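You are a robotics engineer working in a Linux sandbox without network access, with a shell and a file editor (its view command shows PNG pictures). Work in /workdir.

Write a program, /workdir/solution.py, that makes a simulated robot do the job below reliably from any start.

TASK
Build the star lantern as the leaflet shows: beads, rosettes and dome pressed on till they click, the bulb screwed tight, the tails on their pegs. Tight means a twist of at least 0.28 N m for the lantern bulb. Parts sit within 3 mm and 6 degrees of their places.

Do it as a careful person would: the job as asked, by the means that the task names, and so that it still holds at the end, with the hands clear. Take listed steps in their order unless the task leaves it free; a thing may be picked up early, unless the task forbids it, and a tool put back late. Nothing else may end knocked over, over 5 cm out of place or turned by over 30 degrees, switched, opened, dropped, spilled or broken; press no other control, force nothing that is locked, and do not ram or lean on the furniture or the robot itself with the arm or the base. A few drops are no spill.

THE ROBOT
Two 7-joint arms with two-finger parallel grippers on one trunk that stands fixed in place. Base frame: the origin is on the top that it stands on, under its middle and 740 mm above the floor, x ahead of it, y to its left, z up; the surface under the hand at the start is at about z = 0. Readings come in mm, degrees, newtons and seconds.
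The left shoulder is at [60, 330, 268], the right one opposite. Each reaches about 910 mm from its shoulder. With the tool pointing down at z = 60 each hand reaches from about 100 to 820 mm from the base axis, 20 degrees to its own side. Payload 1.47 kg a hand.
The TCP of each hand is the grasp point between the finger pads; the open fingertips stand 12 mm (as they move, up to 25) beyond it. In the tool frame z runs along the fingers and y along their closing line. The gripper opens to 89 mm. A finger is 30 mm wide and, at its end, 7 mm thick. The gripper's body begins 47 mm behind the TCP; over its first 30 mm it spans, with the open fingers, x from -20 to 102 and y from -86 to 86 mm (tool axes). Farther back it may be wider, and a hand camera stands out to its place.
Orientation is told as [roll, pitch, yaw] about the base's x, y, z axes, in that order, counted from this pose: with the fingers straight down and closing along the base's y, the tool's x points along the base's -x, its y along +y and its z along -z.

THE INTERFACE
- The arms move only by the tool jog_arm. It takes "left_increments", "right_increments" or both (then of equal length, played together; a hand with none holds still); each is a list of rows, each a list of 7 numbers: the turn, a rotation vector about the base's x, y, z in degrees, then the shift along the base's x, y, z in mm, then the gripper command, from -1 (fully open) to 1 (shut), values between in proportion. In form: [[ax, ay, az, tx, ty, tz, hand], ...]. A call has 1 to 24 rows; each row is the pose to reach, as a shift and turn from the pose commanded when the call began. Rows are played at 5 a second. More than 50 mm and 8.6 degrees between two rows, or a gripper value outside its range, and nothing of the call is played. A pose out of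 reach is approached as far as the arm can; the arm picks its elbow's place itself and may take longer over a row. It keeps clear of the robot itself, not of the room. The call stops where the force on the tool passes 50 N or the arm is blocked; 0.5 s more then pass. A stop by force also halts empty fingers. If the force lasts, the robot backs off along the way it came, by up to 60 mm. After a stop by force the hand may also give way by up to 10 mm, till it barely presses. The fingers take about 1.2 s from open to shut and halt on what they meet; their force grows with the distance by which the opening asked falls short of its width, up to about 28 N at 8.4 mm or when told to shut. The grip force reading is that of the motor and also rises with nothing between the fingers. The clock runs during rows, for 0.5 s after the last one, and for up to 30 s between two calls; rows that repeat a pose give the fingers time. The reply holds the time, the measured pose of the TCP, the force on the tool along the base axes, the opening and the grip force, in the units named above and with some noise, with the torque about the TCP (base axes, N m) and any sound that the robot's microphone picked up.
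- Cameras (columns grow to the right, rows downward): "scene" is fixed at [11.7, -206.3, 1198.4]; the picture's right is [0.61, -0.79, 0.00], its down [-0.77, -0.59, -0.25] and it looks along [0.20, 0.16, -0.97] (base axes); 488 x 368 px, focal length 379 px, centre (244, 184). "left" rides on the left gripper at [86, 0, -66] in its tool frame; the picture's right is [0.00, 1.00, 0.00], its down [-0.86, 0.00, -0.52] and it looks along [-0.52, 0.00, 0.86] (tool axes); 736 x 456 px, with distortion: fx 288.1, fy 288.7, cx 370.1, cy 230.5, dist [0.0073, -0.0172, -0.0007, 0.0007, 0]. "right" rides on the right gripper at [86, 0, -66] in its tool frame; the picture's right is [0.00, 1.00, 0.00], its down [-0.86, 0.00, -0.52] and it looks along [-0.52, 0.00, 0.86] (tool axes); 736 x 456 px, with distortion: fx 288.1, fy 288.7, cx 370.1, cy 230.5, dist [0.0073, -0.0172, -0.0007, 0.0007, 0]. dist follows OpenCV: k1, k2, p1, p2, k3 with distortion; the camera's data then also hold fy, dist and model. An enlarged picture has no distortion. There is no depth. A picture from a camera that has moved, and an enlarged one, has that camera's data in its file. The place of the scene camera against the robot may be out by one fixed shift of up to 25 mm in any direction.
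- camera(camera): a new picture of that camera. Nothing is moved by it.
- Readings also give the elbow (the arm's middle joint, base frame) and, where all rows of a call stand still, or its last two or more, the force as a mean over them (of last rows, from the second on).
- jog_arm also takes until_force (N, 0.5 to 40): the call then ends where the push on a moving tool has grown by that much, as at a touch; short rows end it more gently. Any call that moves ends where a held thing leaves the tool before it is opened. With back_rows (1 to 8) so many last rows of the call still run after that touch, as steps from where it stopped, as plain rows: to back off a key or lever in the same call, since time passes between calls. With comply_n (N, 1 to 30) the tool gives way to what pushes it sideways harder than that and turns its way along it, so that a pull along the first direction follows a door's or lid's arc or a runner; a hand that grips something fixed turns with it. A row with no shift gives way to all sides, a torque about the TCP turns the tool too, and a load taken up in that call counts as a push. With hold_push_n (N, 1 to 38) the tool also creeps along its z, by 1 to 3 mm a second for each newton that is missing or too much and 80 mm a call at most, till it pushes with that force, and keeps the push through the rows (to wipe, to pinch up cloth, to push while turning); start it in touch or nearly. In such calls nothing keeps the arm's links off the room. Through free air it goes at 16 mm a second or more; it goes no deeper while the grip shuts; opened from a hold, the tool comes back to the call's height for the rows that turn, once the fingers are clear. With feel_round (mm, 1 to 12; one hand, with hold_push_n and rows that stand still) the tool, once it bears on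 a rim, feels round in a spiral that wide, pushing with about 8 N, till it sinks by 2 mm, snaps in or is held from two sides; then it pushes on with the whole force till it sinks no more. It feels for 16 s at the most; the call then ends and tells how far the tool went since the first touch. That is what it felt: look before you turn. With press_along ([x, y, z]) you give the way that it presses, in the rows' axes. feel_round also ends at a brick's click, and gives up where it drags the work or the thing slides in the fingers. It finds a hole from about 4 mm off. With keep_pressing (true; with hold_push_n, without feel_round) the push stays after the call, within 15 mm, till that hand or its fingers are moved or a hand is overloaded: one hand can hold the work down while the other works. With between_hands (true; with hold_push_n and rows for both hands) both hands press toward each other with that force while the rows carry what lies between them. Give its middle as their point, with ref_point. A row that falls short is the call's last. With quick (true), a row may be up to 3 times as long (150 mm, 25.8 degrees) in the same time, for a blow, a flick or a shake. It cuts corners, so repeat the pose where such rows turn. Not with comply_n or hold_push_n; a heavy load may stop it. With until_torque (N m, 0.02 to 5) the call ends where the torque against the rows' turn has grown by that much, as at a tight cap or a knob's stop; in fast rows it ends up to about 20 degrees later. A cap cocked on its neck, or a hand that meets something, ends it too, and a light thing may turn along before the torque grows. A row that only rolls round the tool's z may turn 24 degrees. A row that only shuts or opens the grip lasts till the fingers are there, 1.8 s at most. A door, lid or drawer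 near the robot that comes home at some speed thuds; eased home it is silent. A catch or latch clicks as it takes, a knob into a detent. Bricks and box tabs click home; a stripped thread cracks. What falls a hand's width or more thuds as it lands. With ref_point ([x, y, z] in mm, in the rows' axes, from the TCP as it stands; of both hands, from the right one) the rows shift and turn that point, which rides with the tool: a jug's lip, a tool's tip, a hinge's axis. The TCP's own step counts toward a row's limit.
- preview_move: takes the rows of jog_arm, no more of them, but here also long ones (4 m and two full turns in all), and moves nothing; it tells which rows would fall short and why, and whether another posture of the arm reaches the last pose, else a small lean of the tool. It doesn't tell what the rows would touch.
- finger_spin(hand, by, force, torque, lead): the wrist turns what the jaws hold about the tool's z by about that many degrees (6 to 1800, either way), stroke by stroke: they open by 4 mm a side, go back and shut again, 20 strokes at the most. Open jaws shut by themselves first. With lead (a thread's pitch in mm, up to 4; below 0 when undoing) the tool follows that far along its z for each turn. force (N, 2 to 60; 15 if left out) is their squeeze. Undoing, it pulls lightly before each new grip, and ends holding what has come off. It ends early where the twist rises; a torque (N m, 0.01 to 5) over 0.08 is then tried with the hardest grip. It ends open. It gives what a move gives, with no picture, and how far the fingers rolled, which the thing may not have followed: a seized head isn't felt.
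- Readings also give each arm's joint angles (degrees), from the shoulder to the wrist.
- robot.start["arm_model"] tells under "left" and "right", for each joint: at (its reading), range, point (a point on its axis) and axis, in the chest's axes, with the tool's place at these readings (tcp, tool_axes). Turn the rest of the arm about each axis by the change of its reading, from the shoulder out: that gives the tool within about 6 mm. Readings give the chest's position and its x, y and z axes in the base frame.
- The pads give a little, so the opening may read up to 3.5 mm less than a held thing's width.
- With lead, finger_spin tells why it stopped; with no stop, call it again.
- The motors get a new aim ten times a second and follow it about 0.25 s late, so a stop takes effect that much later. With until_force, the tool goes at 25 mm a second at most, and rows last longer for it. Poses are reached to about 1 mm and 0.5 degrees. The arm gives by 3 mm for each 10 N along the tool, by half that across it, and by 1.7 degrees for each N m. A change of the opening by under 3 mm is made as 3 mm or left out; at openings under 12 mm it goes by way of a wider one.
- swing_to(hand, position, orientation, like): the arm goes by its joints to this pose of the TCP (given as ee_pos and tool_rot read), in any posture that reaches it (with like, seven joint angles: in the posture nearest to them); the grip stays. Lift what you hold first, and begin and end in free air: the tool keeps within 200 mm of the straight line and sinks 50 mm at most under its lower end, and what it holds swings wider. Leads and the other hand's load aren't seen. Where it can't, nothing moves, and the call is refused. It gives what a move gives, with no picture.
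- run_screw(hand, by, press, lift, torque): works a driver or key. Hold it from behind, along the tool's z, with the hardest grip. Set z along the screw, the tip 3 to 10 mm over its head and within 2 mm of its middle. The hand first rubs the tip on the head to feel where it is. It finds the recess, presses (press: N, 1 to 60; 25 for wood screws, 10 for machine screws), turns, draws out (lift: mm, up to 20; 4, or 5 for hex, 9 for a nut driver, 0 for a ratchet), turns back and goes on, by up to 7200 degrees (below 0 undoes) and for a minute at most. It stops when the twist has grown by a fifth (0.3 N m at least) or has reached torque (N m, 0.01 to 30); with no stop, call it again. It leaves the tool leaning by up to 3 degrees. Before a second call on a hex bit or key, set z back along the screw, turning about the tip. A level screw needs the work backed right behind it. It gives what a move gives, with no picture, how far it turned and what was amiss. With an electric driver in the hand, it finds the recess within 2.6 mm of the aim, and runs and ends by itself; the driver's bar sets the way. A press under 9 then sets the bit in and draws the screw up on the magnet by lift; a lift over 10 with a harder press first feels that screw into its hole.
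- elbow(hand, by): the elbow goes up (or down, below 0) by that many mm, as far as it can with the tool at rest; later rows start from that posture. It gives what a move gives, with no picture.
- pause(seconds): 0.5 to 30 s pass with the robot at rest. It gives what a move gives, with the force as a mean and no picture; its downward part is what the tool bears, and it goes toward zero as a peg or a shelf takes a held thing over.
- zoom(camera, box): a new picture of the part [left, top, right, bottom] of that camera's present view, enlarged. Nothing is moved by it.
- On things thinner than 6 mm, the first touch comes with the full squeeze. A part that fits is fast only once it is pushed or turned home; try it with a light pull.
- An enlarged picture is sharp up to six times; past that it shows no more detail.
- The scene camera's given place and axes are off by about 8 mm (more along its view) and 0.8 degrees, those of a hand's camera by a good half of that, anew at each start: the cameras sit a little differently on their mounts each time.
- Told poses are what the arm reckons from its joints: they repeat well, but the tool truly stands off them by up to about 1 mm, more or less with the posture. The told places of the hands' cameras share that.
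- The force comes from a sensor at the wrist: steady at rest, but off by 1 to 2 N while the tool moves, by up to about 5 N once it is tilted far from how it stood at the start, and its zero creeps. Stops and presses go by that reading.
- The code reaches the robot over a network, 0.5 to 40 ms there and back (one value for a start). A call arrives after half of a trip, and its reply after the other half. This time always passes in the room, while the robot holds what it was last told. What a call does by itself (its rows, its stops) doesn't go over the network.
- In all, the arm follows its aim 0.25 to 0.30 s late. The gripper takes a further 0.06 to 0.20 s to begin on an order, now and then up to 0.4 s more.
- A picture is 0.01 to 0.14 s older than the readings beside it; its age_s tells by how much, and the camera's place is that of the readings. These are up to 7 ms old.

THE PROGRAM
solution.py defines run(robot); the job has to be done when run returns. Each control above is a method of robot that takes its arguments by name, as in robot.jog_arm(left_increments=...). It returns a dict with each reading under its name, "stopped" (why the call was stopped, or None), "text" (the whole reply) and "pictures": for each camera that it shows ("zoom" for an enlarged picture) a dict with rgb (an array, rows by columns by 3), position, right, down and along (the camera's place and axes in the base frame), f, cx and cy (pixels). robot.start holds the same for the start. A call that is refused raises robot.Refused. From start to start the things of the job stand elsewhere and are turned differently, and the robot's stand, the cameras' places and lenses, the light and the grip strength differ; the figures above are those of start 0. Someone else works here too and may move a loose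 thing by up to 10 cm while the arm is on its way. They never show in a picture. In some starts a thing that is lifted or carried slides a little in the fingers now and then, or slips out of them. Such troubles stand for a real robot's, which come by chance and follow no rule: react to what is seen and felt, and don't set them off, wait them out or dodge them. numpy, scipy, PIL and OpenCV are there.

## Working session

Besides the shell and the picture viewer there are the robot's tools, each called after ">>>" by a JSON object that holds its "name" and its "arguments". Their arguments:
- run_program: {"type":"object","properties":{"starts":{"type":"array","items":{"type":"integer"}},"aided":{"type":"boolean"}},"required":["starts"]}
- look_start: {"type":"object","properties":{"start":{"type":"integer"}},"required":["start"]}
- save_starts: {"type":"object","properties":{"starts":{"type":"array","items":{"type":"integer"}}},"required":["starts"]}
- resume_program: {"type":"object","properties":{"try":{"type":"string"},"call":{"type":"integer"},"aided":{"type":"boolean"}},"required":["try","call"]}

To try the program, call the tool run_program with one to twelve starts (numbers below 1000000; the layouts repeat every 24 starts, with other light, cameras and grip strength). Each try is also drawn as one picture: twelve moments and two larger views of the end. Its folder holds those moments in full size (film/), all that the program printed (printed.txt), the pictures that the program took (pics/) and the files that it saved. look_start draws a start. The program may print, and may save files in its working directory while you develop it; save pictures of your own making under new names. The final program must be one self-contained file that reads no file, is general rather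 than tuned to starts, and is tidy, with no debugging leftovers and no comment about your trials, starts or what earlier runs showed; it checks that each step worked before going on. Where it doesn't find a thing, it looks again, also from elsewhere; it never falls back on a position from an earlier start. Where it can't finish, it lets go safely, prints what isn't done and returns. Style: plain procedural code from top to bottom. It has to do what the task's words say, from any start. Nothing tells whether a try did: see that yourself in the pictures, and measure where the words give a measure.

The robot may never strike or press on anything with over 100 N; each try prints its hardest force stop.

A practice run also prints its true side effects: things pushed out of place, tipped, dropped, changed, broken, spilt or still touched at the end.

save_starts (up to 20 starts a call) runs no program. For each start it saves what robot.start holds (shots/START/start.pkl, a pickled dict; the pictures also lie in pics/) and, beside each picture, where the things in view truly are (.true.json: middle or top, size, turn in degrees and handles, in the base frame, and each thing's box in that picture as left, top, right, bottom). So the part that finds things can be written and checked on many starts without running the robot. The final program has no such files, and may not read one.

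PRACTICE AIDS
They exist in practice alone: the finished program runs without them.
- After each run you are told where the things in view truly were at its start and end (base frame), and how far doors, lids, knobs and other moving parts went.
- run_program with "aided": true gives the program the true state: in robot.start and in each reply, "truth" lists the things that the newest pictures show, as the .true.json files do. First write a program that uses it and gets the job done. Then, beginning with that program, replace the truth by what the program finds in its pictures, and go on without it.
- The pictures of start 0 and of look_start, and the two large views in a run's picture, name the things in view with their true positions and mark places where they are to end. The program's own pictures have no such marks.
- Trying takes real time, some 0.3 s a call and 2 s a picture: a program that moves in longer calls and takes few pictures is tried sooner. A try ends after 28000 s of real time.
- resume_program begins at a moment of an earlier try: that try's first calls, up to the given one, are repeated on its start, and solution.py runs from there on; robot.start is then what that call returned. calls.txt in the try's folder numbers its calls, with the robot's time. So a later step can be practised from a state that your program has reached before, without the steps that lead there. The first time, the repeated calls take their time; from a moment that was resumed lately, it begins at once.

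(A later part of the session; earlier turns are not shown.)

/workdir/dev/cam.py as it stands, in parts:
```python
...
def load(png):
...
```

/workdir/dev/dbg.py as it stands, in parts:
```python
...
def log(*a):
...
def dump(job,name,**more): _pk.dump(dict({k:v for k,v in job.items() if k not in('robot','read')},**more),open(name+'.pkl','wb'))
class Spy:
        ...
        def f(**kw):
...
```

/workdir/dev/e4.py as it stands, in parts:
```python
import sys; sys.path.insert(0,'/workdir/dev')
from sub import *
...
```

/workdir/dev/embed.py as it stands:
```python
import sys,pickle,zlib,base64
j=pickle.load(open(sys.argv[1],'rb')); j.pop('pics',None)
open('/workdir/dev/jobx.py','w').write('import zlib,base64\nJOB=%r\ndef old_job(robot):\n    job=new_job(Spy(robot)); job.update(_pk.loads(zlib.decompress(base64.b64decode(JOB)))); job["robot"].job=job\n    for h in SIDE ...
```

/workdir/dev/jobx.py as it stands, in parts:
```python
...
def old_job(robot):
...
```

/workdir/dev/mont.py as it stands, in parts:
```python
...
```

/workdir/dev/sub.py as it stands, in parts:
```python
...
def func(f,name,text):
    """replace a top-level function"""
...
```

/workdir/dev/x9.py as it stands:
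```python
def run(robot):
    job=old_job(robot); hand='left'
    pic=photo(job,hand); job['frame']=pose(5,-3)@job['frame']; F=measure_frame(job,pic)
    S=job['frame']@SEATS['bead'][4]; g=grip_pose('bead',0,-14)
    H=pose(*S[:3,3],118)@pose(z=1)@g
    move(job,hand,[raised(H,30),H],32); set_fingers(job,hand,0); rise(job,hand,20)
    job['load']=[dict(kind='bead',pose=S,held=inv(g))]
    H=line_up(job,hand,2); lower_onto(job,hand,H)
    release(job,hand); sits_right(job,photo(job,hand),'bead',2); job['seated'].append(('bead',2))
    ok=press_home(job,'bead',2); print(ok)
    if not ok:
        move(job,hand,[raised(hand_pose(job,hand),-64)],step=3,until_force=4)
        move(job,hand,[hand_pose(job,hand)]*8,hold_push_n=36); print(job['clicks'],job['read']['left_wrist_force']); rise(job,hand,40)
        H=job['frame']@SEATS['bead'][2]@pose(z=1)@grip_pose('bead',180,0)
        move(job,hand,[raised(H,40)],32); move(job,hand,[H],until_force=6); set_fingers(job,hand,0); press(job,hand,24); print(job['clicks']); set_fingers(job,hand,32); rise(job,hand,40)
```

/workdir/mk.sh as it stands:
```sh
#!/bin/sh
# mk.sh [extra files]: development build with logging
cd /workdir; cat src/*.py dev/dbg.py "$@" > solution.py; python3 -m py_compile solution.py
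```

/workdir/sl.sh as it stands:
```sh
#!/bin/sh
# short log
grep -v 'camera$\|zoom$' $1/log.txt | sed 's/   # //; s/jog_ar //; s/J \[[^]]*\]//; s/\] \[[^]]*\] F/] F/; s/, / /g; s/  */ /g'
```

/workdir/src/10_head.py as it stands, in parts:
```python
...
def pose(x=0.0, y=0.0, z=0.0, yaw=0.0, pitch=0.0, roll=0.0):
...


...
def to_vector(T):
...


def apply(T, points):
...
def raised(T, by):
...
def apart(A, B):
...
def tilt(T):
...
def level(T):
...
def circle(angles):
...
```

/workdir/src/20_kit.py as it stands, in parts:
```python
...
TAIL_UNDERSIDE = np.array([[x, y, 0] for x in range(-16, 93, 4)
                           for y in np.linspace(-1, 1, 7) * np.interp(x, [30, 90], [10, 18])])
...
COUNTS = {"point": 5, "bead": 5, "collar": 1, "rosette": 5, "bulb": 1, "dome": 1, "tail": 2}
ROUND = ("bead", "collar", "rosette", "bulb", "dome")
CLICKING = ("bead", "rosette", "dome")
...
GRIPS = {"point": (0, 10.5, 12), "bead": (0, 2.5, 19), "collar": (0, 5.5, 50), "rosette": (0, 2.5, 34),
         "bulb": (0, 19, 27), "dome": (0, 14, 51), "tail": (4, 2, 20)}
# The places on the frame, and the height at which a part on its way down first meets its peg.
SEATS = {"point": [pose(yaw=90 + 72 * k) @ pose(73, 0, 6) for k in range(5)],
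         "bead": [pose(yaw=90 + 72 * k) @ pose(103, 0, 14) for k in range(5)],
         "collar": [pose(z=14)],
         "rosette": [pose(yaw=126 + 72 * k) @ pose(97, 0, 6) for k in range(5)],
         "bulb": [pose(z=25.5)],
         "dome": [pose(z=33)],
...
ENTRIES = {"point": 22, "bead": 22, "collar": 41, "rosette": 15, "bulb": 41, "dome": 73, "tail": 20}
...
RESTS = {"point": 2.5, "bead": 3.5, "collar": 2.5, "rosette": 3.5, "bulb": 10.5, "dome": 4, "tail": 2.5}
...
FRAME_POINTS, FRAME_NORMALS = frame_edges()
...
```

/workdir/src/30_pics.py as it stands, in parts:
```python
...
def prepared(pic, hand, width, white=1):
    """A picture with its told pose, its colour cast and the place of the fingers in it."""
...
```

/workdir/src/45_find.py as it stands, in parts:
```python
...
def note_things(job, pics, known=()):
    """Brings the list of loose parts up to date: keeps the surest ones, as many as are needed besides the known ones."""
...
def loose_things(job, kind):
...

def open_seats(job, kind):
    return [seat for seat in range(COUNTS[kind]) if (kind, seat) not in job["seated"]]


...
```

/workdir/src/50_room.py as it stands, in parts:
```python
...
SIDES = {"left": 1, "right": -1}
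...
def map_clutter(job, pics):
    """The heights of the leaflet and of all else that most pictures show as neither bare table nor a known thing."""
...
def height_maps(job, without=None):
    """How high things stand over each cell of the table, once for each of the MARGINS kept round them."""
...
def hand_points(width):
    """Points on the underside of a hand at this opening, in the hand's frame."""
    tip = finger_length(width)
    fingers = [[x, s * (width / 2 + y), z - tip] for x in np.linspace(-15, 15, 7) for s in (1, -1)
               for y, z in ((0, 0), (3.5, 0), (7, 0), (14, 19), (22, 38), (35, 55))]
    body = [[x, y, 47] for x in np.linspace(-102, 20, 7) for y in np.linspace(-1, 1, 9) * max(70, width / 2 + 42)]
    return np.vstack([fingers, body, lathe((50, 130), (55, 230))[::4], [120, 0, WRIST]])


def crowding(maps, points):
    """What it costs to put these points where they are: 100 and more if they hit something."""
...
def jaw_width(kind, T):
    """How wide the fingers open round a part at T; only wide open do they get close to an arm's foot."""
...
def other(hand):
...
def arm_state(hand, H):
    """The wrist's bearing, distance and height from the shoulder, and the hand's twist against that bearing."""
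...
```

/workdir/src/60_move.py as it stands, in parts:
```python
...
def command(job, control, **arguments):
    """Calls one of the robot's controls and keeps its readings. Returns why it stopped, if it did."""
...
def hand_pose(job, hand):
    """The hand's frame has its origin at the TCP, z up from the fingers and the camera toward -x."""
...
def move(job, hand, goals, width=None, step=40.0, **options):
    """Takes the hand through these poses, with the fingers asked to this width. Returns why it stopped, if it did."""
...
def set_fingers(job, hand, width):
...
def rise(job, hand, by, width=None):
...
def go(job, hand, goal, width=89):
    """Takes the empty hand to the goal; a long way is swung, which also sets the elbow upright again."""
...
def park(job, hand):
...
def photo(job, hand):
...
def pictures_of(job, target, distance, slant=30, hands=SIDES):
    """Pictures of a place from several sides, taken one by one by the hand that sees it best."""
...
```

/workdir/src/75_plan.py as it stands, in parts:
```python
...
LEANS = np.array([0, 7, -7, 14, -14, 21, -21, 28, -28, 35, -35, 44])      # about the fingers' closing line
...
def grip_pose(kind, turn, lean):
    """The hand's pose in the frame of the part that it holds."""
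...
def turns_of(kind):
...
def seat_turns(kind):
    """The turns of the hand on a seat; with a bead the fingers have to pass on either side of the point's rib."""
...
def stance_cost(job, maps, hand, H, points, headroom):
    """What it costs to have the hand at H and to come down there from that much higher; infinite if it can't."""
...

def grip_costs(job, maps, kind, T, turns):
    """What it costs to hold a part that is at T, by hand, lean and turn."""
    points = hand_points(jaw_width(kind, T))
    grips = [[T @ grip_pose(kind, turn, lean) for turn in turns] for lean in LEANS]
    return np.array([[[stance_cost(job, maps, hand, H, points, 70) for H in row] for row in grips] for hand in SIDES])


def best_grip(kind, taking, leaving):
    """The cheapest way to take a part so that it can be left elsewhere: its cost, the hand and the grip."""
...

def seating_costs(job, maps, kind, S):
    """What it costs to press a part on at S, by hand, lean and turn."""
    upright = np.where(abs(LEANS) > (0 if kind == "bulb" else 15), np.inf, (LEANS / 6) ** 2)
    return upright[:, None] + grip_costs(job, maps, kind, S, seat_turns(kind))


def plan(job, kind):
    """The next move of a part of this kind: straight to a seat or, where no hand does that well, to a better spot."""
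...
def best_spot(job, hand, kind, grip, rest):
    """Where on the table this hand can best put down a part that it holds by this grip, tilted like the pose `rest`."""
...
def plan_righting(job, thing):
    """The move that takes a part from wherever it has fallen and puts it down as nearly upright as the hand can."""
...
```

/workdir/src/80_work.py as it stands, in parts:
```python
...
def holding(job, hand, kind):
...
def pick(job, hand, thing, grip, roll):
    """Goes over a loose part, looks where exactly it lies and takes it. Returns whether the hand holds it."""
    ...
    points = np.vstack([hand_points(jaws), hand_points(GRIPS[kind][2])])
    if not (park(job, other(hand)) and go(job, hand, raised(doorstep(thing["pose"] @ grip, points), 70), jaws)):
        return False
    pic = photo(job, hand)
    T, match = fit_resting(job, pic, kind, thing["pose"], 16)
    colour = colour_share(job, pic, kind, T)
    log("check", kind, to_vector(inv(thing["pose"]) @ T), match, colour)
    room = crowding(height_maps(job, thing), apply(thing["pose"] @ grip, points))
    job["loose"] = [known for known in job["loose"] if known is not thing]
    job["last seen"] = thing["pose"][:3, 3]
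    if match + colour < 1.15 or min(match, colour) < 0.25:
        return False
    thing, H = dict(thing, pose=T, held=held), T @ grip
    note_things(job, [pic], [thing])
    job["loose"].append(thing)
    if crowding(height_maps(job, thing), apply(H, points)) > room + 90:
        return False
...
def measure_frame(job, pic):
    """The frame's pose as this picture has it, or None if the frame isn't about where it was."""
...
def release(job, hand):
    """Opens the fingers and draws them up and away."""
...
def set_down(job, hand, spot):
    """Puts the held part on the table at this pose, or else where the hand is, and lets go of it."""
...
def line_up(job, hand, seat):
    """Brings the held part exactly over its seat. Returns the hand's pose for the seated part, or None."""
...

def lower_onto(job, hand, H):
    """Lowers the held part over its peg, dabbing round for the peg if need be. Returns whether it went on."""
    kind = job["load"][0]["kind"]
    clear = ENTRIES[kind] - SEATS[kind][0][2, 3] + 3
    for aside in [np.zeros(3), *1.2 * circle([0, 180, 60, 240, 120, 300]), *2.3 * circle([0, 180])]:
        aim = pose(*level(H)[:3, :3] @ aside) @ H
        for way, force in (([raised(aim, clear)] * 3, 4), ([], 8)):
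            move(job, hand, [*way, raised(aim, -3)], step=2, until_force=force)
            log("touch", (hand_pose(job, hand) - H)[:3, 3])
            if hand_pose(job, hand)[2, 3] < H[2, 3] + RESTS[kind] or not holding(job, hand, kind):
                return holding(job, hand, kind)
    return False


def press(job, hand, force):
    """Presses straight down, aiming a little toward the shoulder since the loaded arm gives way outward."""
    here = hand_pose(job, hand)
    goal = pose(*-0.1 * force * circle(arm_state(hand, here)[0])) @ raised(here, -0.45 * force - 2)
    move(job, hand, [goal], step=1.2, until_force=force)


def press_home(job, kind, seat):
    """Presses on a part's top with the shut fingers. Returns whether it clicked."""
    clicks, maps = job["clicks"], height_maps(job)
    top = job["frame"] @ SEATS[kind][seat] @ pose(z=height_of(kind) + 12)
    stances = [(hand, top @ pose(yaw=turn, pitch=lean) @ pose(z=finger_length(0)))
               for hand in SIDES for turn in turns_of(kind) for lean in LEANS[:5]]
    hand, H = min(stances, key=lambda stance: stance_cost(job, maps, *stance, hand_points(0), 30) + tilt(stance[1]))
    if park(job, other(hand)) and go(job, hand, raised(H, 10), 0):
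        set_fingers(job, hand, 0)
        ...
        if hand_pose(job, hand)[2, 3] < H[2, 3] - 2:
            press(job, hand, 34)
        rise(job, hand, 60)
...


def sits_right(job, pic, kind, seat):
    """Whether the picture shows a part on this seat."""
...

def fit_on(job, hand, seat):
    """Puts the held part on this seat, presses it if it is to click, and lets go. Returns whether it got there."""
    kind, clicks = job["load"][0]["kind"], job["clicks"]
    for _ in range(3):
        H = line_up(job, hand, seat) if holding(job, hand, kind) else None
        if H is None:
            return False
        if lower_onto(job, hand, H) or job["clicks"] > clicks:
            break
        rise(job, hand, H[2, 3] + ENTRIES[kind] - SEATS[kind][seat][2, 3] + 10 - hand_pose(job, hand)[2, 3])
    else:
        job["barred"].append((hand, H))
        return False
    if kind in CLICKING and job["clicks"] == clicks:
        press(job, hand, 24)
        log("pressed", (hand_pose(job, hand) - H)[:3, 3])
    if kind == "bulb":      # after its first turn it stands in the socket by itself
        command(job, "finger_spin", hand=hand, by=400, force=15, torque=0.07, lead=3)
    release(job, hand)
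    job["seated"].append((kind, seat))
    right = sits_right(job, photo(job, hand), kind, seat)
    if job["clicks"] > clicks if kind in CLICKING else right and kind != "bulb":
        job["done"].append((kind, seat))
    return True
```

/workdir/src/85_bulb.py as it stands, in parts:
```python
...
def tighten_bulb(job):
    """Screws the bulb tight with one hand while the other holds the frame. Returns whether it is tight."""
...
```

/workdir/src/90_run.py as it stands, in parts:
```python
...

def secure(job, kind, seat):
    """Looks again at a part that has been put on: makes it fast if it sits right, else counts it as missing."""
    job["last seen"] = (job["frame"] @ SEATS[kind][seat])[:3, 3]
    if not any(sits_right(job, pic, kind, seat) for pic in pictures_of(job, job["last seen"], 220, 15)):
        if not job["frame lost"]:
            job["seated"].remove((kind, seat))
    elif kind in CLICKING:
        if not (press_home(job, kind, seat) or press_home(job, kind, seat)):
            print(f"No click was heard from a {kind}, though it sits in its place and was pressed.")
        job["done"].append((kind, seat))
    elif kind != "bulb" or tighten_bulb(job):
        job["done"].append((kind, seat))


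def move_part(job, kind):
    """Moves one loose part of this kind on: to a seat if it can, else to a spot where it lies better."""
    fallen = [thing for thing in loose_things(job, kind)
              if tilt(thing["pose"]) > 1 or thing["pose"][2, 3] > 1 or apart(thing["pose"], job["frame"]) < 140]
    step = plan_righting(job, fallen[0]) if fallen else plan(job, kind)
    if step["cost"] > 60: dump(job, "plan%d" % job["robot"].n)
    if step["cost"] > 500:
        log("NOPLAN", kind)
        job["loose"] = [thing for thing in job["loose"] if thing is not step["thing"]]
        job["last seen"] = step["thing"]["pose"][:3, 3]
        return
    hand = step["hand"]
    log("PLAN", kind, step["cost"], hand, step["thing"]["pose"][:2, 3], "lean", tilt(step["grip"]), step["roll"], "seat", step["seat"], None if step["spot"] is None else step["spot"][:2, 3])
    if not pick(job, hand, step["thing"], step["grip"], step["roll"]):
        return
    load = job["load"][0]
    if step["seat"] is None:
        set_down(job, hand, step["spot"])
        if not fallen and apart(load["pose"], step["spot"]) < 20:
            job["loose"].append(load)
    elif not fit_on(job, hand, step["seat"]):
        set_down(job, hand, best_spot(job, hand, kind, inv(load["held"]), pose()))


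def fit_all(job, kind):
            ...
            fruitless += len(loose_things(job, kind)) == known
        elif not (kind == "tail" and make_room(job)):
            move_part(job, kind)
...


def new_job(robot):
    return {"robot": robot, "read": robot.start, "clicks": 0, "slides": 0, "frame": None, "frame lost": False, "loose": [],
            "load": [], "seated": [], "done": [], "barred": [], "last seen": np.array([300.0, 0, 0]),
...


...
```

```bash
cd /workdir && cp -r src src_bak3
cat > /tmp/e.py <<'E'
import sys; sys.path.insert(0,'/workdir/dev'); from sub import *
sub('50','''    body = [[x, y, 47] for x in np.linspace(-102, 20, 7) for y in np.linspace(-1, 1, 9) * max(70, width / 2 + 42)]
    return np.vstack([fingers, body, lathe''','''    blocks = (-20, 20, max(70, width / 2 + 42), 47), (-102, -20, 30, 47), (-42, 42, 70, 65)
    body = [[x, y, z] for a, b, half, z in blocks for x in np.linspace(a, b, 4) for y in np.linspace(-half, half, 7)]
    return np.vstack([fingers, body, lathe''')
func('80','lower_onto','''
def lower_onto(job, hand, H):
    """Lowers the held part over its peg, dabbing round for the peg if need be. Returns whether it went on."""
    kind = job["load"][0]["kind"]
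    clear = ENTRIES[kind] - SEATS[kind][0][2, 3] + 3
    for aside in [np.zeros(3), *1.2 * circle([0, 180, 60, 240, 120, 300]), *2.3 * circle([0, 180])]:
        aim = pose(*level(H)[:3, :3] @ aside) @ H
        for heights, force in (([clear] * 3 + [3, 2, 1, 0, -1, -2], 4), ([], 8)):
            move(job, hand, [raised(aim, z) for z in [*heights, -3]], step=2, until_force=force)
            log("touch", (hand_pose(job, hand) - H)[:3, 3])
            if hand_pose(job, hand)[2, 3] < H[2, 3] + RESTS[kind] or not holding(job, hand, kind):
                return holding(job, hand, kind)
        clear = max(clear, hand_pose(job, hand)[2, 3] - H[2, 3] + 3)
    return False
''')
func('80','press','''
def press(job, hand, force):
    """Presses straight down, then harder if it hasn't clicked. Returns whether it clicked."""
    clicks, here = job["clicks"], hand_pose(job, hand)
    outward = circle(arm_state(hand, here)[0])      # the loaded arm gives way outward, so it is aimed inward
    for push in (force, force + 6):
        missing = push - job["read"][hand + "_wrist_force"][2]
        goal = pose(*-0.1 * missing * outward) @ raised(hand_pose(job, hand), -0.45 * missing - 2)
        move(job, hand, [goal], step=1.2, until_force=float(np.clip(missing, 1, 40)))
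        log("pressed", (hand_pose(job, hand) - here)[:3, 3])
        if job["clicks"] > clicks:
            return True
    return False
''')
func('80','fit_on','''
def fit_on(job, hand, seat):
    """Puts the held part on this seat, presses it if it is to click, and lets go. Returns whether it got there."""
    kind, clicks = job["load"][0]["kind"], job["clicks"]
    for last in (False, False, True):
        H = line_up(job, hand, seat) if holding(job, hand, kind) else None
        if H is None:
            return False
        on = lower_onto(job, hand, H)
        if job["clicks"] > clicks or (on and (kind not in CLICKING or press(job, hand, 24) or last)):
            break
        rise(job, hand, H[2, 3] + ENTRIES[kind] - SEATS[kind][seat][2, 3] + 10 - hand_pose(job, hand)[2, 3])
    else:
        job["barred"].append((hand, H))
        return False
    if kind == "bulb":      # after its first turn it stands in the socket by itself
        command(job, "finger_spin", hand=hand, by=400, force=15, torque=0.07, lead=3)
    release(job, hand)
    job["seated"].append((kind, seat))
    right = sits_right(job, photo(job, hand), kind, seat)
    if job["clicks"] > clicks if kind in CLICKING else right and kind != "bulb":
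        job["done"].append((kind, seat))
    return True
''')
sub('80','press(job, hand, 34)','press(job, hand, 30)')
E
python3 /tmp/e.py; python3 -c "
import pickle
for r in ('72','74','80'):
  j=pickle.load(open('runs/027_start%s/after_point.pkl'%r,'rb')); print(j['call'],j['frame'][:2,3])"; grep -n "^ *1[78][0-9] " runs/027_start80/calls.txt | head -3 | cut -c1-100
```

```text
242 [ 292.20511645 -190.14481386]
153 [ 283.67267977 -195.6820457 ]
147 [384.57034631 381.41886896]
170:170 306.8 s jog_arm
171:171 308.5 s jog_arm
172:172 314.0 s jog_arm
```

```bash
cd /workdir && cat > src/87_slide.py <<'E'
# ---------------------------------------------------------------- making room round the lantern

def best_shift(job, kind):
    """The small shift of the lantern that makes this kind's seats easiest to get at, or None if none is needed."""
    maps, cleared = height_maps(job, "lantern"), height_maps(dict(job, loose=[]), "lantern")

    def troubles(shift):
        seats = [shift @ job["frame"] @ SEATS[kind][seat] for seat in open_seats(job, kind)]
        return [min(seating_costs(job, cleared, kind, S).min(), 500)
                + 3 * (kind == "tail") * crowding(cleared, apply(raised(S, -5), TAIL_UNDERSIDE)) for S in seats]

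    def cost(shift):
        swept = np.vstack([apply(raised(pose(*share * shift[:2, 3]) @ job["frame"], -5), FRAME_POINTS)
                           for share in (0.35, 0.7, 1)])
        return sum(troubles(shift)) + 2 * crowding(maps, swept) + norm(shift[:2, 3]) / 5

    if max(troubles(pose())) < 22:
        return None
    shifts = [pose(*by * circle(angle)) for by in (8, 16, 26, 36) for angle in range(0, 360, 24)]
    best = min((shift for shift in shifts if apart(shift @ job["frame"], job["home"]) < 39), key=cost, default=pose())
    log("shift", kind, best[:2, 3], sum(troubles(pose())), cost(best))
    return best if cost(best) < sum(troubles(pose())) - 8 else None


def make_room(job, kind):
    """Slides the lantern by its middle if this kind's seats need room. Returns whether it set about that."""
    shift = best_shift(job, kind) if job["slides"].count(kind) < 2 and COUNTS[kind] > 1 else None
    if shift is None:
        job["slides"] += [kind] * 2
        return False
    job["slides"].append(kind)
    handle, S = ("dome", SEATS["dome"][0]) if kind == "tail" else ("hub", pose())
    maps, width = height_maps(job, "lantern"), GRIPS[handle][2]
    cost, hand, grip = best_grip(handle, *(grip_costs(job, maps, handle, T @ job["frame"] @ S, turns_of(handle))
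                                           for T in (pose(), shift)))
    there = cost < 100 and park(job, other(hand)) and go(job, hand, raised(job["frame"] @ S @ grip, 55), width + 16)
    if there and measure_frame(job, photo(job, hand)) is not None:
        H = job["frame"] @ S @ grip
        if not move(job, hand, [raised(H, 45), H], until_force=8):
            set_fingers(job, hand, width - 5)
            move(job, hand, [shift @ H], step=4, until_force=12)
            job["frame"] = pose(*(hand_pose(job, hand) - H)[:2, 3]) @ job["frame"]
            set_fingers(job, hand, width + 16)
        rise(job, hand, 60)
        measure_frame(job, photo(job, hand))
    return True


E
cat > /tmp/e.py <<'E'
import sys; sys.path.insert(0,'/workdir/dev'); from sub import *
sub('20','ROUND = ("bead", "collar", "rosette", "bulb", "dome")','ROUND = ("bead", "collar", "rosette", "bulb", "dome", "hub")')
sub('20','"tail": (4, 2, 20)}','"tail": (4, 2, 20), "hub": (0, 34.5, 34)}')
sub('90','''elif not (kind == "tail" and make_room(job)):''','''elif not make_room(job, kind):''')
sub('90','"slides": 0','"slides": []')
func('75','grip_costs','''
def grip_costs(job, maps, kind, T, turns, most_lean=90):
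    """What it costs to hold a part that is at T, by hand, lean and turn."""
    points, costs = hand_points(jaw_width(kind, T)), np.full((2, len(LEANS), len(turns)), np.inf)
    for i, j in itertools.product(np.flatnonzero(abs(LEANS) <= most_lean), range(len(turns))):
        H = T @ grip_pose(kind, turns[j], LEANS[i])
        costs[:, i, j] = [stance_cost(job, maps, hand, H, points, 70) for hand in SIDES]
    return costs
''')
func('75','seating_costs','''
def seating_costs(job, maps, kind, S):
    """What it costs to press a part on at S, by hand, lean and turn."""
    return (LEANS[:, None] / 6) ** 2 + grip_costs(job, maps, kind, S, seat_turns(kind), 0 if kind == "bulb" else 15)
''')
E
python3 /tmp/e.py
cat > dev/t36.py <<'E'
# offline plan of whole job with shifts; args: survey pkl files
from lib import *
import time
from multiprocessing import Pool
def one(f):
    job=pickle.load(open(f,'rb')); pics=[prepared(p,p['hand'],p['width'],job['white'][p['hand']]) for p in job.pop('pics')]
    job.update(loose=[],load=[],seated=[],barred=[],home=job['frame'],slides=[])
    note_things(job,pics); job['clutter']=map_clutter(job,pics)
    line=f.split('/')[-2]+' n%d'%len(job['loose']); t0=time.time()
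    for kind in COUNTS:
        if COUNTS[kind]>1:
            s=best_shift(job,kind)
            if s is not None: job['frame']=s@job['frame']; line+=' SHIFT(%.0f,%.0f)'%tuple(s[:2,3])
        line+=' '+kind[:2]+':'
        for n in range(12):
            if not loose_things(job,kind): break
            st=plan(job,kind); line+='%.0f%s '%(st['cost'],'*' if st['seat'] is None else '') if st['cost']>20 else '.'
            if st['seat'] is None: st['thing']['pose']=st['spot']
            else: job['loose']=[t for t in job['loose'] if t is not st['thing']]; job['seated'].append((kind,st['seat']))
    return line+' (%.0fs)'%(time.time()-t0)
cv2.setNumThreads(1)
for l in Pool(4).imap(one,sys.argv[1:]): print(l,flush=True)
E
nproc; free -g | head -2; ls -d runs/013_* | wc -l; ls runs/*/survey.pkl | sed 's/.*start//; s/\/.*//' | awk '{print $1%24}' | sort -n | uniq | tr '\n' ' '
```

```text
2
               total        used        free      shared  buff/cache   available
Mem:               3           0           3           0           0           3
6
0 1 2 3 5 6 8 9 12 14 15 16 17 18 19 22 
```

```bash
cd /workdir && sed -i 's/Pool(4)/Pool(2)/' dev/t36.py && cd dev && OMP_NUM_THREADS=1 OPENBLAS_NUM_THREADS=1 timeout 570 python3 t36.py ../runs/027_start77/survey.pkl ../runs/022_start1[258]/survey.pkl ../runs/027_start89/survey.pkl ../runs/026_start*/survey.pkl ../runs/027_start75/survey.pkl 2>&1 | tail -20
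```

```text
027_start77 n20 po:....23* . SHIFT(33,-15) be:..... co:. ro:....21  bu:. do:. ta:.. (26s)
022_start12 n20 po:...... be:..... co:. ro:....23  bu:. do:. SHIFT(24,27) ta:.. (21s)
022_start15 n20 po:...... be:..... co:. ro:....31* . bu:. do:. SHIFT(-35,-7) ta:.. (22s)
022_start18 n20 po:...... be:..... co:. ro:....41* . bu:.. do:. SHIFT(-18,31) ta:.26* . (28s)
027_start89 n20 po:...28* .37* . be:..... co:. ro:..... bu:.. do:. SHIFT(8,25) ta:.. (29s)
026_start73 n20 po:....79* . be:....32* . co:. ro:..... bu:. do:. ta:.. (22s)
026_start91 n20 po:..... be:..... co:. ro:....49* . bu:. do:. SHIFT(24,11) ta:21* .37* . (26s)
027_start75 n20 po:....22* . be:....27* . co:. ro:..... bu:.. do:. ta:.. (22s)
```

```bash
cd /workdir && python3 dev/embed.py runs/027_start80/after_point.pkl && cat > dev/x10.py <<'E'
def put(job,kind):
    st=plan(job,kind); hand=st['hand']
    assert pick(job,hand,st['thing'],st['grip'],0)
    H=line_up(job,hand,st['seat']); print(lower_onto(job,hand,H)); release(job,hand); job['seated'].append((kind,st['seat']))
    sits_right(job,photo(job,hand),kind,st['seat']); return hand,st['seat'],H
def run(robot):
    job=old_job(robot); job['slides']=[]
    for kind in ('bead','rosette','bead'):
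        hand,seat,H=put(job,kind); ok=press_home(job,kind,seat); print(kind,'top press',ok)
        if not ok:
            go(job,hand,raised(H,40),GRIPS[kind][2]+13); move(job,hand,[raised(H,2)],until_force=6); set_fingers(job,hand,0); print('regrip',press(job,hand,24)); set_fingers(job,hand,GRIPS[kind][2]+13); rise(job,hand,50)
    global best_shift
    best_shift=lambda job,kind: pose(-20,-25)
    print(make_room(job,'bead'), to_vector(inv(job['home'])@job['frame']))
E
./mk.sh dev/jobx.py dev/x10.py
```

```text
(no output)
```

>>> {"name": "resume_program", "arguments": {"try": "027_start80", "call": 147}}

```text
start 80: the program ran to its end; ended at 403 s after 72 calls; force stops 0; side effects: none; picture: runs/033_start80/film.png
truly, at the start (base frame, mm): lantern frame middle [382.0, 381.0, 21.0], turned -88.0 degrees; red star point middle [110.0, 908.0, 10.0], turned 15.0 degrees; red star point middle [199.0, 734.0, 10.0], turned -75.0 degrees; red star point middle [104.0, 556.0, 10.0], turned 171.0 degrees; red star point middle [632.0, 849.0, 10.0], turned 28.0 degrees; red star point middle [440.0, 644.0, 10.0], turned 92.0 degrees; blue collar middle [388.0, 787.0, 9.0], turned 34.0 degrees; pink lantern tail middle [524.0, 775.0, 7.0], turned -91.0 degrees; pink lantern tail middle [286.0, 935.0, 7.0], turned -140.0 degrees; yellow bead middle [574.0, 171.0, 9.0], turned 37.0 degrees; green rosette middle [221.0, 129.0, 9.0], turned -112.0 degrees; yellow bead middle [401.0, 123.0, 9.0], turned 148.0 degrees; green rosette middle [341.0, 25.0, 9.0], turned -54.0 degrees; yellow bead middle [238.0, -25.0, 9.0], turned 117.0 degrees; green rosette middle [301.0, 142.0, 9.0], turned 77.0 degrees; yellow bead middle [562.0, 38.0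, 9.0], turned -65.0 degrees
truly, at the end (base frame, mm): lantern frame middle [362.0, 356.0, 21.0], turned -89.0 degrees; red star point middle [388.0, 432.0, 16.0], turned 73.0 degrees; red star point middle [302.0, 309.0, 16.0], turned -143.0 degrees; red star point middle [300.0, 401.0, 16.0], turned 145.0 degrees; red star point middle [391.0, 283.0, 16.0], turned -70.0 degrees; red star point middle [443.0, 359.0, 16.0], turned 1.0 degrees; blue collar middle [388.0, 787.0, 9.0], turned 34.0 degrees; pink lantern tail middle [515.0, 772.0, 7.0], turned -88.0 degrees; yellow bead middle [574.0, 171.0, 9.0], turned 37.0 degrees; green rosette middle [221.0, 129.0, 9.0], turned -112.0 degrees; yellow bead middle [401.0, 123.0, 9.0], turned 148.0 degrees; green rosette middle [341.0, 25.0, 9.0], turned -54.0 degrees; yellow bead middle [238.0, -25.0, 9.0], turned 117.0 degrees; green rosette middle [301.0, 142.0, 9.0], turned 77.0 degrees; yellow bead middle [468.0, 359.0, 23.0], turned -34.0 degrees; green rosette middle [150.0, 42.0, 9.0], turned -71.0 degrees
True
bead top press True
True
rosette top press True
True
bead top press True
True [ 23.8  -21.23   0.47   0.     0.    -0.73]
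```

```bash
cd /workdir && cat > /tmp/e.py <<'E'
import sys; sys.path.insert(0,'/workdir/dev'); from sub import *
func('90','secure','''
def secure(job, kind, seat):
    """Looks again at a part that has been put on and makes it fast; one that is gone or won't click is fitted anew."""
    job["last seen"] = (job["frame"] @ SEATS[kind][seat])[:3, 3]
    if not any(sits_right(job, pic, kind, seat) for pic in pictures_of(job, job["last seen"], 220, 15)):
        if not job["frame lost"]:
            job["seated"].remove((kind, seat))
    elif kind in CLICKING and not press_home(job, kind, seat):
        job["seated"].remove((kind, seat))
        job["loose"].append({"kind": kind, "pose": raised(job["frame"] @ SEATS[kind][seat], 1.5), "score": 3.0})
    elif kind != "bulb" or tighten_bulb(job):
        job["done"].append((kind, seat))
''')
func('90','move_part','''
def move_part(job, kind):
    """Moves a loose part of this kind to a seat, or else to a better spot. Returns False if no hand can get at it."""
    fallen = [thing for thing in loose_things(job, kind)
              if tilt(thing["pose"]) > 1 or thing["pose"][2, 3] > 1 or apart(thing["pose"], job["frame"]) < 140]
    step = plan_righting(job, fallen[0]) if fallen else plan(job, kind)
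    if step["cost"] > 60: dump(job, "plan%d" % job["robot"].n)
    if step["cost"] > 500:
        log("NOPLAN", kind)
        forget(job, step["thing"])
        return False
    hand = step["hand"]
    log("PLAN", kind, step["cost"], hand, step["thing"]["pose"][:2, 3], "lean", tilt(step["grip"]), step["roll"], "seat", step["seat"], None if step["spot"] is None else step["spot"][:2, 3])
    if pick(job, hand, step["thing"], step["grip"], step["roll"]):
        load = job["load"][0]
        if step["seat"] is None:
            set_down(job, hand, step["spot"])
            if not fallen and apart(load["pose"], step["spot"]) < 20:
                job["loose"].append(load)
        elif not fit_on(job, hand, step["seat"]):
            set_down(job, hand, best_spot(job, hand, kind, inv(load["held"]), pose()))
    return True
''')
sub('90','            move_part(job, kind)\n','            fruitless += not move_part(job, kind)\n')
sub('80','''    job["loose"] = [known for known in job["loose"] if known is not thing]
    job["last seen"] = thing["pose"][:3, 3]
''','''    forget(job, thing)
''')
sub('45','''def open_seats(''','''def forget(job, thing):
    """Takes a part off the list of loose ones; a search for it will begin where it was."""
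    job["loose"] = [known for known in job["loose"] if known is not thing]
    job["last seen"] = thing["pose"][:3, 3]


def open_seats(''')
E
python3 /tmp/e.py && ./mk.sh
```

```text
(no output)
```

>>> {"name": "run_program", "arguments": {"starts": [101,100,102,103,106,107,109,110]}}

```text
start 101: the program ran to its end; ended at 962 s after 462 calls; force stops 0; side effects: none; picture: runs/034_start101/film.png
truly, at the start (base frame, mm): lantern frame middle [269.0, 244.0, 21.0], turned 93.0 degrees; red star point middle [312.0, 489.0, 10.0], turned 169.0 degrees; red star point middle [116.0, 584.0, 10.0], turned 161.0 degrees; red star point middle [181.0, 473.0, 10.0], turned -83.0 degrees; red star point middle [112.0, 719.0, 10.0], turned 20.0 degrees; red star point middle [475.0, 445.0, 10.0], turned -179.0 degrees; blue collar middle [513.0, 593.0, 9.0], turned -50.0 degrees; pink lantern tail middle [307.0, 628.0, 7.0], turned 66.0 degrees; pink lantern tail middle [404.0, 759.0, 7.0], turned -71.0 degrees; yellow bead middle [236.0, 60.0, 9.0], turned -131.0 degrees; green rosette middle [162.0, -13.0, 9.0], turned -117.0 degrees; yellow bead middle [524.0, 5.0, 9.0], turned 83.0 degrees; green rosette middle [461.0, -130.0, 9.0], turned 59.0 degrees; yellow bead middle [487.0, 186.0, 9.0], turned 79.0 degrees; green rosette middle [298.0, -152.0, 9.0], turned -113.0 degrees; yellow bead middle [480.0, -181.0, 9.0], turned -179.0 degrees
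truly, at the end (base frame, mm): lantern frame middle [287.0, 225.0, 21.0], turned 94.0 degrees; red star point middle [265.0, 148.0, 16.0], turned -104.0 degrees; red star point middle [343.0, 275.0, 16.0], turned 40.0 degrees; red star point middle [205.0, 219.0, 16.0], turned -176.0 degrees; red star point middle [350.0, 183.0, 16.0], turned -32.0 degrees; red star point middle [254.0, 297.0, 16.0], turned 112.0 degrees; blue collar middle [283.0, 225.0, 23.0], turned -105.0 degrees; pink lantern tail middle [443.0, 316.0, 11.0], turned 4.0 degrees; pink lantern tail middle [455.0, 156.0, 11.0], turned 4.0 degrees; yellow bead middle [371.0, 170.0, 23.0], turned -71.0 degrees; green rosette middle [307.0, 319.0, 15.0], turned -25.0 degrees; yellow bead middle [362.0, 291.0, 23.0], turned -136.0 degrees; green rosette middle [320.0, 135.0, 15.0], turned 81.0 degrees; yellow bead middle [245.0, 320.0, 23.0], turned 159.0 degrees; green rosette middle [380.0, 231.0, 15.0], turned -109.0 degrees; yellow bead middle [181.0, 217.0, 23.0], turned -70.0 degrees
The lantern is built.

start 100: the program ran to its end; ended at 893 s after 428 calls; force stops 0; side effects: none; picture: runs/034_start100/film.png
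truly, at the start (base frame, mm): lantern frame middle [359.0, -225.0, 21.0], turned -90.0 degrees; red star point middle [259.0, 85.0, 10.0], turned 4.0 degrees; red star point middle [422.0, -1.0, 10.0], turned -40.0 degrees; red star point middle [552.0, 152.0, 10.0], turned -4.0 degrees; blue collar middle [378.0, 128.0, 9.0], turned -178.0 degrees; pink lantern tail middle [520.0, 231.0, 7.0], turned 173.0 degrees; pink lantern tail middle [498.0, 344.0, 7.0], turned -65.0 degrees; yellow bead middle [506.0, -469.0, 9.0], turned 95.0 degrees; green rosette middle [280.0, -499.0, 9.0], turned 155.0 degrees; yellow bead middle [370.0, -559.0, 9.0], turned -86.0 degrees; green rosette middle [218.0, -543.0, 9.0], turned 62.0 degrees; yellow bead middle [330.0, -485.0, 9.0], turned 174.0 degrees; green rosette middle [356.0, -620.0, 9.0], turned 73.0 degrees; yellow bead middle [533.0, -556.0, 9.0], turned -36.0 degrees; green rosette middle [483.0, -420.0, 9.0], turned 159.0 degrees; yellow bead middle [591.0, -405.0, 9.0], turned 30.0 degrees
truly, at the end (base frame, mm): lantern frame middle [358.0, -229.0, 21.0], turned -91.0 degrees; red star point middle [439.0, -231.0, 16.0], turned -1.0 degrees; red star point middle [297.0, -274.0, 16.0], turned -145.0 degrees; red star point middle [387.0, -154.0, 16.0], turned 71.0 degrees; red star point middle [299.0, -182.0, 16.0], turned 143.0 degrees; red star point middle [385.0, -305.0, 16.0], turned -73.0 degrees; blue collar middle [361.0, -230.0, 23.0], turned 137.0 degrees; pink lantern tail middle [197.0, -147.0, 11.0], turned 179.0 degrees; pink lantern tail middle [194.0, -306.0, 11.0], turned 178.0 degrees; yellow bead middle [395.0, -132.0, 23.0], turned -146.0 degrees; green rosette middle [439.0, -287.0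, 15.0], turned -136.0 degrees; yellow bead middle [279.0, -167.0, 23.0], turned -121.0 degrees; green rosette middle [330.0, -321.0, 15.0], turned 132.0 degrees; yellow bead middle [392.0, -328.0, 23.0], turned 86.0 degrees; green rosette middle [265.0, -228.0, 15.0], turned -168.0 degrees; yellow bead middle [465.0, -231.0, 23.0], turned -5.0 degrees
The lantern is built.

start 102: the program ran to its end; ended at 1056 s after 522 calls; force stops 0; side effects: none; picture: runs/034_start102/film.png
truly, at the start (base frame, mm): lantern frame middle [359.0, -125.0, 21.0], turned -90.0 degrees; red star point middle [266.0, 150.0, 10.0], turned -176.0 degrees; red star point middle [148.0, 163.0, 10.0], turned -78.0 degrees; red star point middle [175.0, 301.0, 10.0], turned 28.0 degrees; red star point middle [249.0, 442.0, 10.0], turned 26.0 degrees; red star point middle [428.0, 92.0, 10.0], turned 29.0 degrees; blue collar middle [413.0, 242.0, 9.0], turned -90.0 degrees; pink lantern tail middle [551.0, 312.0, 7.0], turned -112.0 degrees; pink lantern tail middle [302.0, 284.0, 7.0], turned -69.0 degrees; yellow bead middle [505.0, -338.0, 9.0], turned -15.0 degrees; green rosette middle [152.0, -504.0, 9.0], turned 107.0 degrees; yellow bead middle [672.0, -354.0, 9.0], turned 109.0 degrees; green rosette middle [608.0, -315.0, 9.0], turned -132.0 degrees; yellow bead middle [144.0, -203.0, 9.0], turned -115.0 degrees; green rosette middle [344.0, -302.0, 9.0], turned -107.0 degrees; yellow bead middle [476.0, -294.0, 9.0], turned -148.0 degrees
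truly, at the end (base frame, mm): lantern frame middle [361.0, -126.0, 21.0], turned -93.0 degrees; red star point middle [302.0, -77.0, 16.0], turned 141.0 degrees; red star point middle [298.0, -169.0, 16.0], turned -147.0 degrees; red star point middle [392.0, -52.0, 16.0], turned 69.0 degrees; red star point middle [385.0, -202.0, 16.0], turned -75.0 degrees; red star point middle [442.0, -130.0, 16.0], turned -3.0 degrees; blue collar middle [364.0, -126.0, 23.0], turned -137.0 degrees; pink lantern tail middle [202.0, -38.0, 11.0], turned 177.0 degrees; pink lantern tail middle [194.0, -199.0, 11.0], turned 178.0 degrees; yellow bead middle [284.0, -61.0, 23.0], turned -24.0 degrees; green rosette middle [445.0, -73.0, 15.0], turned -159.0 degrees; yellow bead middle [278.0, -182.0, 23.0], turned 141.0 degrees; green rosette middle [440.0, -187.0, 15.0], turned -66.0 degrees; yellow bead middle [467.0, -131.0, 23.0], turned 3.0 degrees; green rosette middle [330.0, -216.0, 15.0], turned -158.0 degrees; yellow bead middle [391.0, -225.0, 23.0], turned 149.0 degrees
The lantern is built.

start 103: the program ran to its end; ended at 894 s after 427 calls; force stops 0; side effects: none; picture: runs/034_start103/film.png
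truly, at the start (base frame, mm): lantern frame middle [359.0, -125.0, 21.0], turned -90.0 degrees; red star point middle [226.0, 97.0, 10.0], turned -17.0 degrees; red star point middle [200.0, 265.0, 10.0], turned 29.0 degrees; red star point middle [308.0, 418.0, 10.0], turned 148.0 degrees; red star point middle [585.0, 251.0, 10.0], turned -119.0 degrees; red star point middle [363.0, 122.0, 10.0], turned -87.0 degrees; blue collar middle [413.0, 266.0, 9.0], turned -87.0 degrees; pink lantern tail middle [158.0, 432.0, 7.0], turned 165.0 degrees; pink lantern tail middle [466.0, 423.0, 7.0], turned -10.0 degrees; yellow bead middle [560.0, -325.0, 9.0], turned -134.0 degrees; green rosette middle [625.0, -364.0, 9.0], turned 73.0 degrees; yellow bead middle [340.0, -525.0, 9.0], turned 82.0 degrees; green rosette middle [326.0, -467.0, 9.0], turned 41.0 degrees; yellow bead middle [276.0, -383.0, 9.0], turned 166.0 degrees; yellow bead middle [218.0, -326.0, 9.0], turned 25.0 degrees; green rosette middle [496.0, -411.0, 9.0], turned 138.0 degrees
truly, at the end (base frame, mm): lantern frame middle [361.0, -128.0, 21.0], turned -91.0 degrees; red star point middle [388.0, -203.0, 16.0], turned -73.0 degrees; red star point middle [443.0, -129.0, 16.0], turned -1.0 degrees; red star point middle [301.0, -82.0, 16.0], turned 143.0 degrees; red star point middle [300.0, -173.0, 16.0], turned -145.0 degrees; blue collar middle [365.0, -128.0, 23.0], turned -133.0 degrees; pink lantern tail middle [197.0, -206.0, 11.0], turned 180.0 degrees; pink lantern tail middle [199.0, -45.0, 11.0], turned 179.0 degrees; yellow bead middle [280.0, -187.0, 23.0], turned 4.0 degrees; green rosette middle [333.0, -220.0, 15.0], turned 159.0 degrees; green rosette middle [267.0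, -127.0, 15.0], turned 160.0 degrees; yellow bead middle [282.0, -66.0, 23.0], turned 145.0 degrees; green rosette middle [444.0, -72.0, 15.0], turned -36.0 degrees; yellow bead middle [395.0, -226.0, 23.0], turned -48.0 degrees; green rosette middle [442.0, -186.0, 15.0], turned 176.0 degrees; yellow bead middle [467.0, -129.0, 23.0], turned 125.0 degrees
The lantern is built.

start 106: the program ran to its end; ended at 1238 s after 631 calls; force stops 0; side effects: none; picture: runs/034_start106/film.png
truly, at the start (base frame, mm): lantern frame middle [359.0, -125.0, 21.0], turned -90.0 degrees; red star point middle [295.0, 81.0, 10.0], turned 84.0 degrees; red star point middle [183.0, 126.0, 10.0], turned 123.0 degrees; red star point middle [427.0, 269.0, 10.0], turned 27.0 degrees; red star point middle [227.0, 402.0, 10.0], turned 173.0 degrees; red star point middle [417.0, 127.0, 10.0], turned -12.0 degrees; blue collar middle [638.0, 254.0, 9.0], turned -118.0 degrees; pink lantern tail middle [399.0, 494.0, 7.0], turned 6.0 degrees; pink lantern tail middle [536.0, 378.0, 7.0], turned -87.0 degrees; yellow bead middle [460.0, 56.0, 9.0], turned -124.0 degrees; green rosette middle [335.0, -441.0, 9.0], turned -13.0 degrees; green rosette middle [197.0, -506.0, 9.0], turned 65.0 degrees; yellow bead middle [498.0, -465.0, 9.0], turned -131.0 degrees; green rosette middle [263.0, -370.0, 9.0], turned -138.0 degrees; yellow bead middle [335.0, -308.0, 9.0], turned -28.0 degrees; green rosette middle [346.0, -521.0, 9.0], turned -167.0 degrees
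truly, at the end (base frame, mm): lantern frame middle [358.0, -128.0, 21.0], turned -90.0 degrees; red star point middle [440.0, -128.0, 16.0], turned 0.0 degrees; red star point middle [298.0, -82.0, 16.0], turned 143.0 degrees; red star point middle [298.0, -174.0, 16.0], turned -144.0 degrees; red star point middle [386.0, -53.0, 16.0], turned 71.0 degrees; red star point middle [385.0, -203.0, 16.0], turned -73.0 degrees; blue collar middle [362.0, -128.0, 23.0], turned -163.0 degrees; pink lantern tail middle [195.0, -46.0, 11.0], turned 180.0 degrees; pink lantern tail middle [194.0, -207.0, 11.0], turned 180.0 degrees; green rosette middle [332.0, -35.0, 15.0], turned 49.0 degrees; yellow bead middle [392.0, -226.0, 23.0], turned -74.0 degrees; green rosette middle [331.0, -220.0, 15.0], turned 128.0 degrees; yellow bead middle [278.0, -67.0, 23.0], turned 103.0 degrees; green rosette middle [439.0, -185.0, 15.0], turned -160.0 degrees; yellow bead middle [277.0, -188.0, 23.0], turned 5.0 degrees; green rosette middle [264.0, -127.0, 15.0], turned -17.0 degrees
The lantern is built.

start 107: the program ran to its end; ended at 957 s after 461 calls; force stops 0; side effects: none; picture: runs/034_start107/film.png
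truly, at the start (base frame, mm): lantern frame middle [358.0, -124.0, 21.0], turned -92.0 degrees; red star point middle [543.0, 272.0, 10.0], turned -62.0 degrees; red star point middle [283.0, 149.0, 10.0], turned 169.0 degrees; red star point middle [263.0, 298.0, 10.0], turned -60.0 degrees; red star point middle [250.0, 478.0, 10.0], turned -46.0 degrees; red star point middle [406.0, 146.0, 10.0], turned -163.0 degrees; blue collar middle [112.0, 48.0, 9.0], turned -85.0 degrees; pink lantern tail middle [504.0, 398.0, 7.0], turned -4.0 degrees; pink lantern tail middle [499.0, 511.0, 7.0], turned -169.0 degrees; yellow bead middle [344.0, -457.0, 9.0], turned -7.0 degrees; green rosette middle [381.0, -386.0, 9.0], turned -140.0 degrees; yellow bead middle [249.0, -309.0, 9.0], turned -144.0 degrees; green rosette middle [534.0, -449.0, 9.0], turned -60.0 degrees; yellow bead middle [306.0, -425.0, 9.0], turned -95.0 degrees; green rosette middle [483.0, -313.0, 9.0], turned 69.0 degrees; yellow bead middle [384.0, -439.0, 9.0], turned 108.0 degrees
truly, at the end (base frame, mm): lantern frame middle [356.0, -126.0, 21.0], turned -94.0 degrees; red star point middle [390.0, -53.0, 16.0], turned 68.0 degrees; red star point middle [300.0, -76.0, 16.0], turned 140.0 degrees; red star point middle [438.0, -132.0, 16.0], turned -4.0 degrees; red star point middle [378.0, -202.0, 16.0], turned -76.0 degrees; red star point middle [294.0, -168.0, 16.0], turned -148.0 degrees; blue collar middle [360.0, -126.0, 23.0], turned -140.0 degrees; pink lantern tail middle [189.0, -195.0, 11.0], turned 177.0 degrees; pink lantern tail middle [199.0, -36.0, 11.0], turned 177.0 degrees; yellow bead middle [272.0, -181.0, 23.0], turned -4.0 degrees; green rosette middle [336.0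, -32.0, 15.0], turned -80.0 degrees; yellow bead middle [462.0, -133.0, 23.0], turned 66.0 degrees; green rosette middle [263.0, -120.0, 15.0], turned -5.0 degrees; yellow bead middle [385.0, -226.0, 23.0], turned 33.0 degrees; green rosette middle [324.0, -216.0, 15.0], turned 90.0 degrees; yellow bead middle [281.0, -60.0, 23.0], turned 83.0 degrees
The lantern is built.

start 109: the program ran to its end; ended at 985 s after 481 calls; force stops 0; side effects: none; picture: runs/034_start109/film.png
truly, at the start (base frame, mm): lantern frame middle [378.0, -136.0, 21.0], turned -86.0 degrees; red star point middle [130.0, -34.0, 10.0], turned -133.0 degrees; red star point middle [154.0, 250.0, 10.0], turned 4.0 degrees; red star point middle [355.0, 353.0, 10.0], turned -112.0 degrees; red star point middle [228.0, 418.0, 10.0], turned 152.0 degrees; red star point middle [301.0, 228.0, 10.0], turned 166.0 degrees; blue collar middle [511.0, 328.0, 9.0], turned 167.0 degrees; pink lantern tail middle [474.0, 509.0, 7.0], turned 170.0 degrees; pink lantern tail middle [430.0, 443.0, 7.0], turned -180.0 degrees; yellow bead middle [482.0, -332.0, 9.0], turned -162.0 degrees; green rosette middle [463.0, -393.0, 9.0], turned -90.0 degrees; yellow bead middle [456.0, -442.0, 9.0], turned -22.0 degrees; green rosette middle [328.0, -328.0, 9.0], turned -146.0 degrees; yellow bead middle [174.0, -335.0, 9.0], turned 149.0 degrees; green rosette middle [264.0, -418.0, 9.0], turned -113.0 degrees; yellow bead middle [518.0, -377.0, 9.0], turned -153.0 degrees
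truly, at the end (base frame, mm): lantern frame middle [377.0, -137.0, 21.0], turned -87.0 degrees; red star point middle [319.0, -186.0, 16.0], turned -141.0 degrees; red star point middle [458.0, -133.0, 16.0], turned 3.0 degrees; red star point middle [401.0, -61.0, 16.0], turned 75.0 degrees; red star point middle [408.0, -210.0, 16.0], turned -69.0 degrees; red star point middle [315.0, -95.0, 16.0], turned 147.0 degrees; blue collar middle [381.0, -138.0, 23.0], turned 111.0 degrees; pink lantern tail middle [218.0, -226.0, 11.0], turned -177.0 degrees; pink lantern tail middle [210.0, -66.0, 11.0], turned -177.0 degrees; yellow bead middle [407.0, -38.0, 23.0], turned -70.0 degrees; green rosette middle [346.0, -47.0, 15.0], turned -39.0 degrees; yellow bead middle [294.0, -81.0, 23.0], turned -38.0 degrees; green rosette middle [355.0, -231.0, 15.0], turned -107.0 degrees; yellow bead middle [483.0, -132.0, 23.0], turned 149.0 degrees; green rosette middle [283.0, -142.0, 15.0], turned -20.0 degrees; yellow bead middle [300.0, -202.0, 23.0], turned -112.0 degrees
The lantern is built.

start 110: the program ran to its end; ended at 879 s after 425 calls; force stops 0; side effects: none; picture: runs/034_start110/film.png
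truly, at the start (base frame, mm): lantern frame middle [365.0, -205.0, 21.0], turned -89.0 degrees; red star point middle [264.0, 56.0, 10.0], turned 144.0 degrees; red star point middle [229.0, 163.0, 10.0], turned -5.0 degrees; red star point middle [304.0, 261.0, 10.0], turned 1.0 degrees; red star point middle [52.0, 182.0, 10.0], turned 105.0 degrees; red star point middle [488.0, 39.0, 10.0], turned 105.0 degrees; blue collar middle [490.0, 172.0, 9.0], turned 166.0 degrees; pink lantern tail middle [437.0, 283.0, 7.0], turned 175.0 degrees; pink lantern tail middle [354.0, 376.0, 7.0], turned -28.0 degrees; yellow bead middle [250.0, -618.0, 9.0], turned -150.0 degrees; green rosette middle [628.0, -508.0, 9.0], turned 99.0 degrees; yellow bead middle [573.0, -490.0, 9.0], turned -146.0 degrees; green rosette middle [296.0, -384.0, 9.0], turned -106.0 degrees; yellow bead middle [426.0, -502.0, 9.0], turned -179.0 degrees; green rosette middle [137.0, -469.0, 9.0], turned 142.0 degrees; yellow bead middle [298.0, -472.0, 9.0], turned -140.0 degrees
truly, at the end (base frame, mm): lantern frame middle [365.0, -208.0, 21.0], turned -89.0 degrees; red star point middle [304.0, -162.0, 16.0], turned 145.0 degrees; red star point middle [306.0, -255.0, 16.0], turned -144.0 degrees; red star point middle [392.0, -132.0, 16.0], turned 73.0 degrees; red star point middle [393.0, -282.0, 16.0], turned -71.0 degrees; red star point middle [446.0, -206.0, 16.0], turned 1.0 degrees; blue collar middle [368.0, -208.0, 23.0], turned 122.0 degrees; pink lantern tail middle [201.0, -130.0, 11.0], turned -179.0 degrees; pink lantern tail middle [203.0, -290.0, 11.0], turned -179.0 degrees; yellow bead middle [401.0, -305.0, 23.0], turned -160.0 degrees; green rosette middle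 [337.0, -116.0, 15.0], turned 159.0 degrees; yellow bead middle [471.0, -207.0, 23.0], turned -132.0 degrees; green rosette middle [446.0, -150.0, 15.0], turned -100.0 degrees; yellow bead middle [399.0, -109.0, 23.0], turned -72.0 degrees; green rosette middle [271.0, -209.0, 15.0], turned -82.0 degrees; yellow bead middle [286.0, -269.0, 23.0], turned -71.0 degrees
The lantern is built.
```

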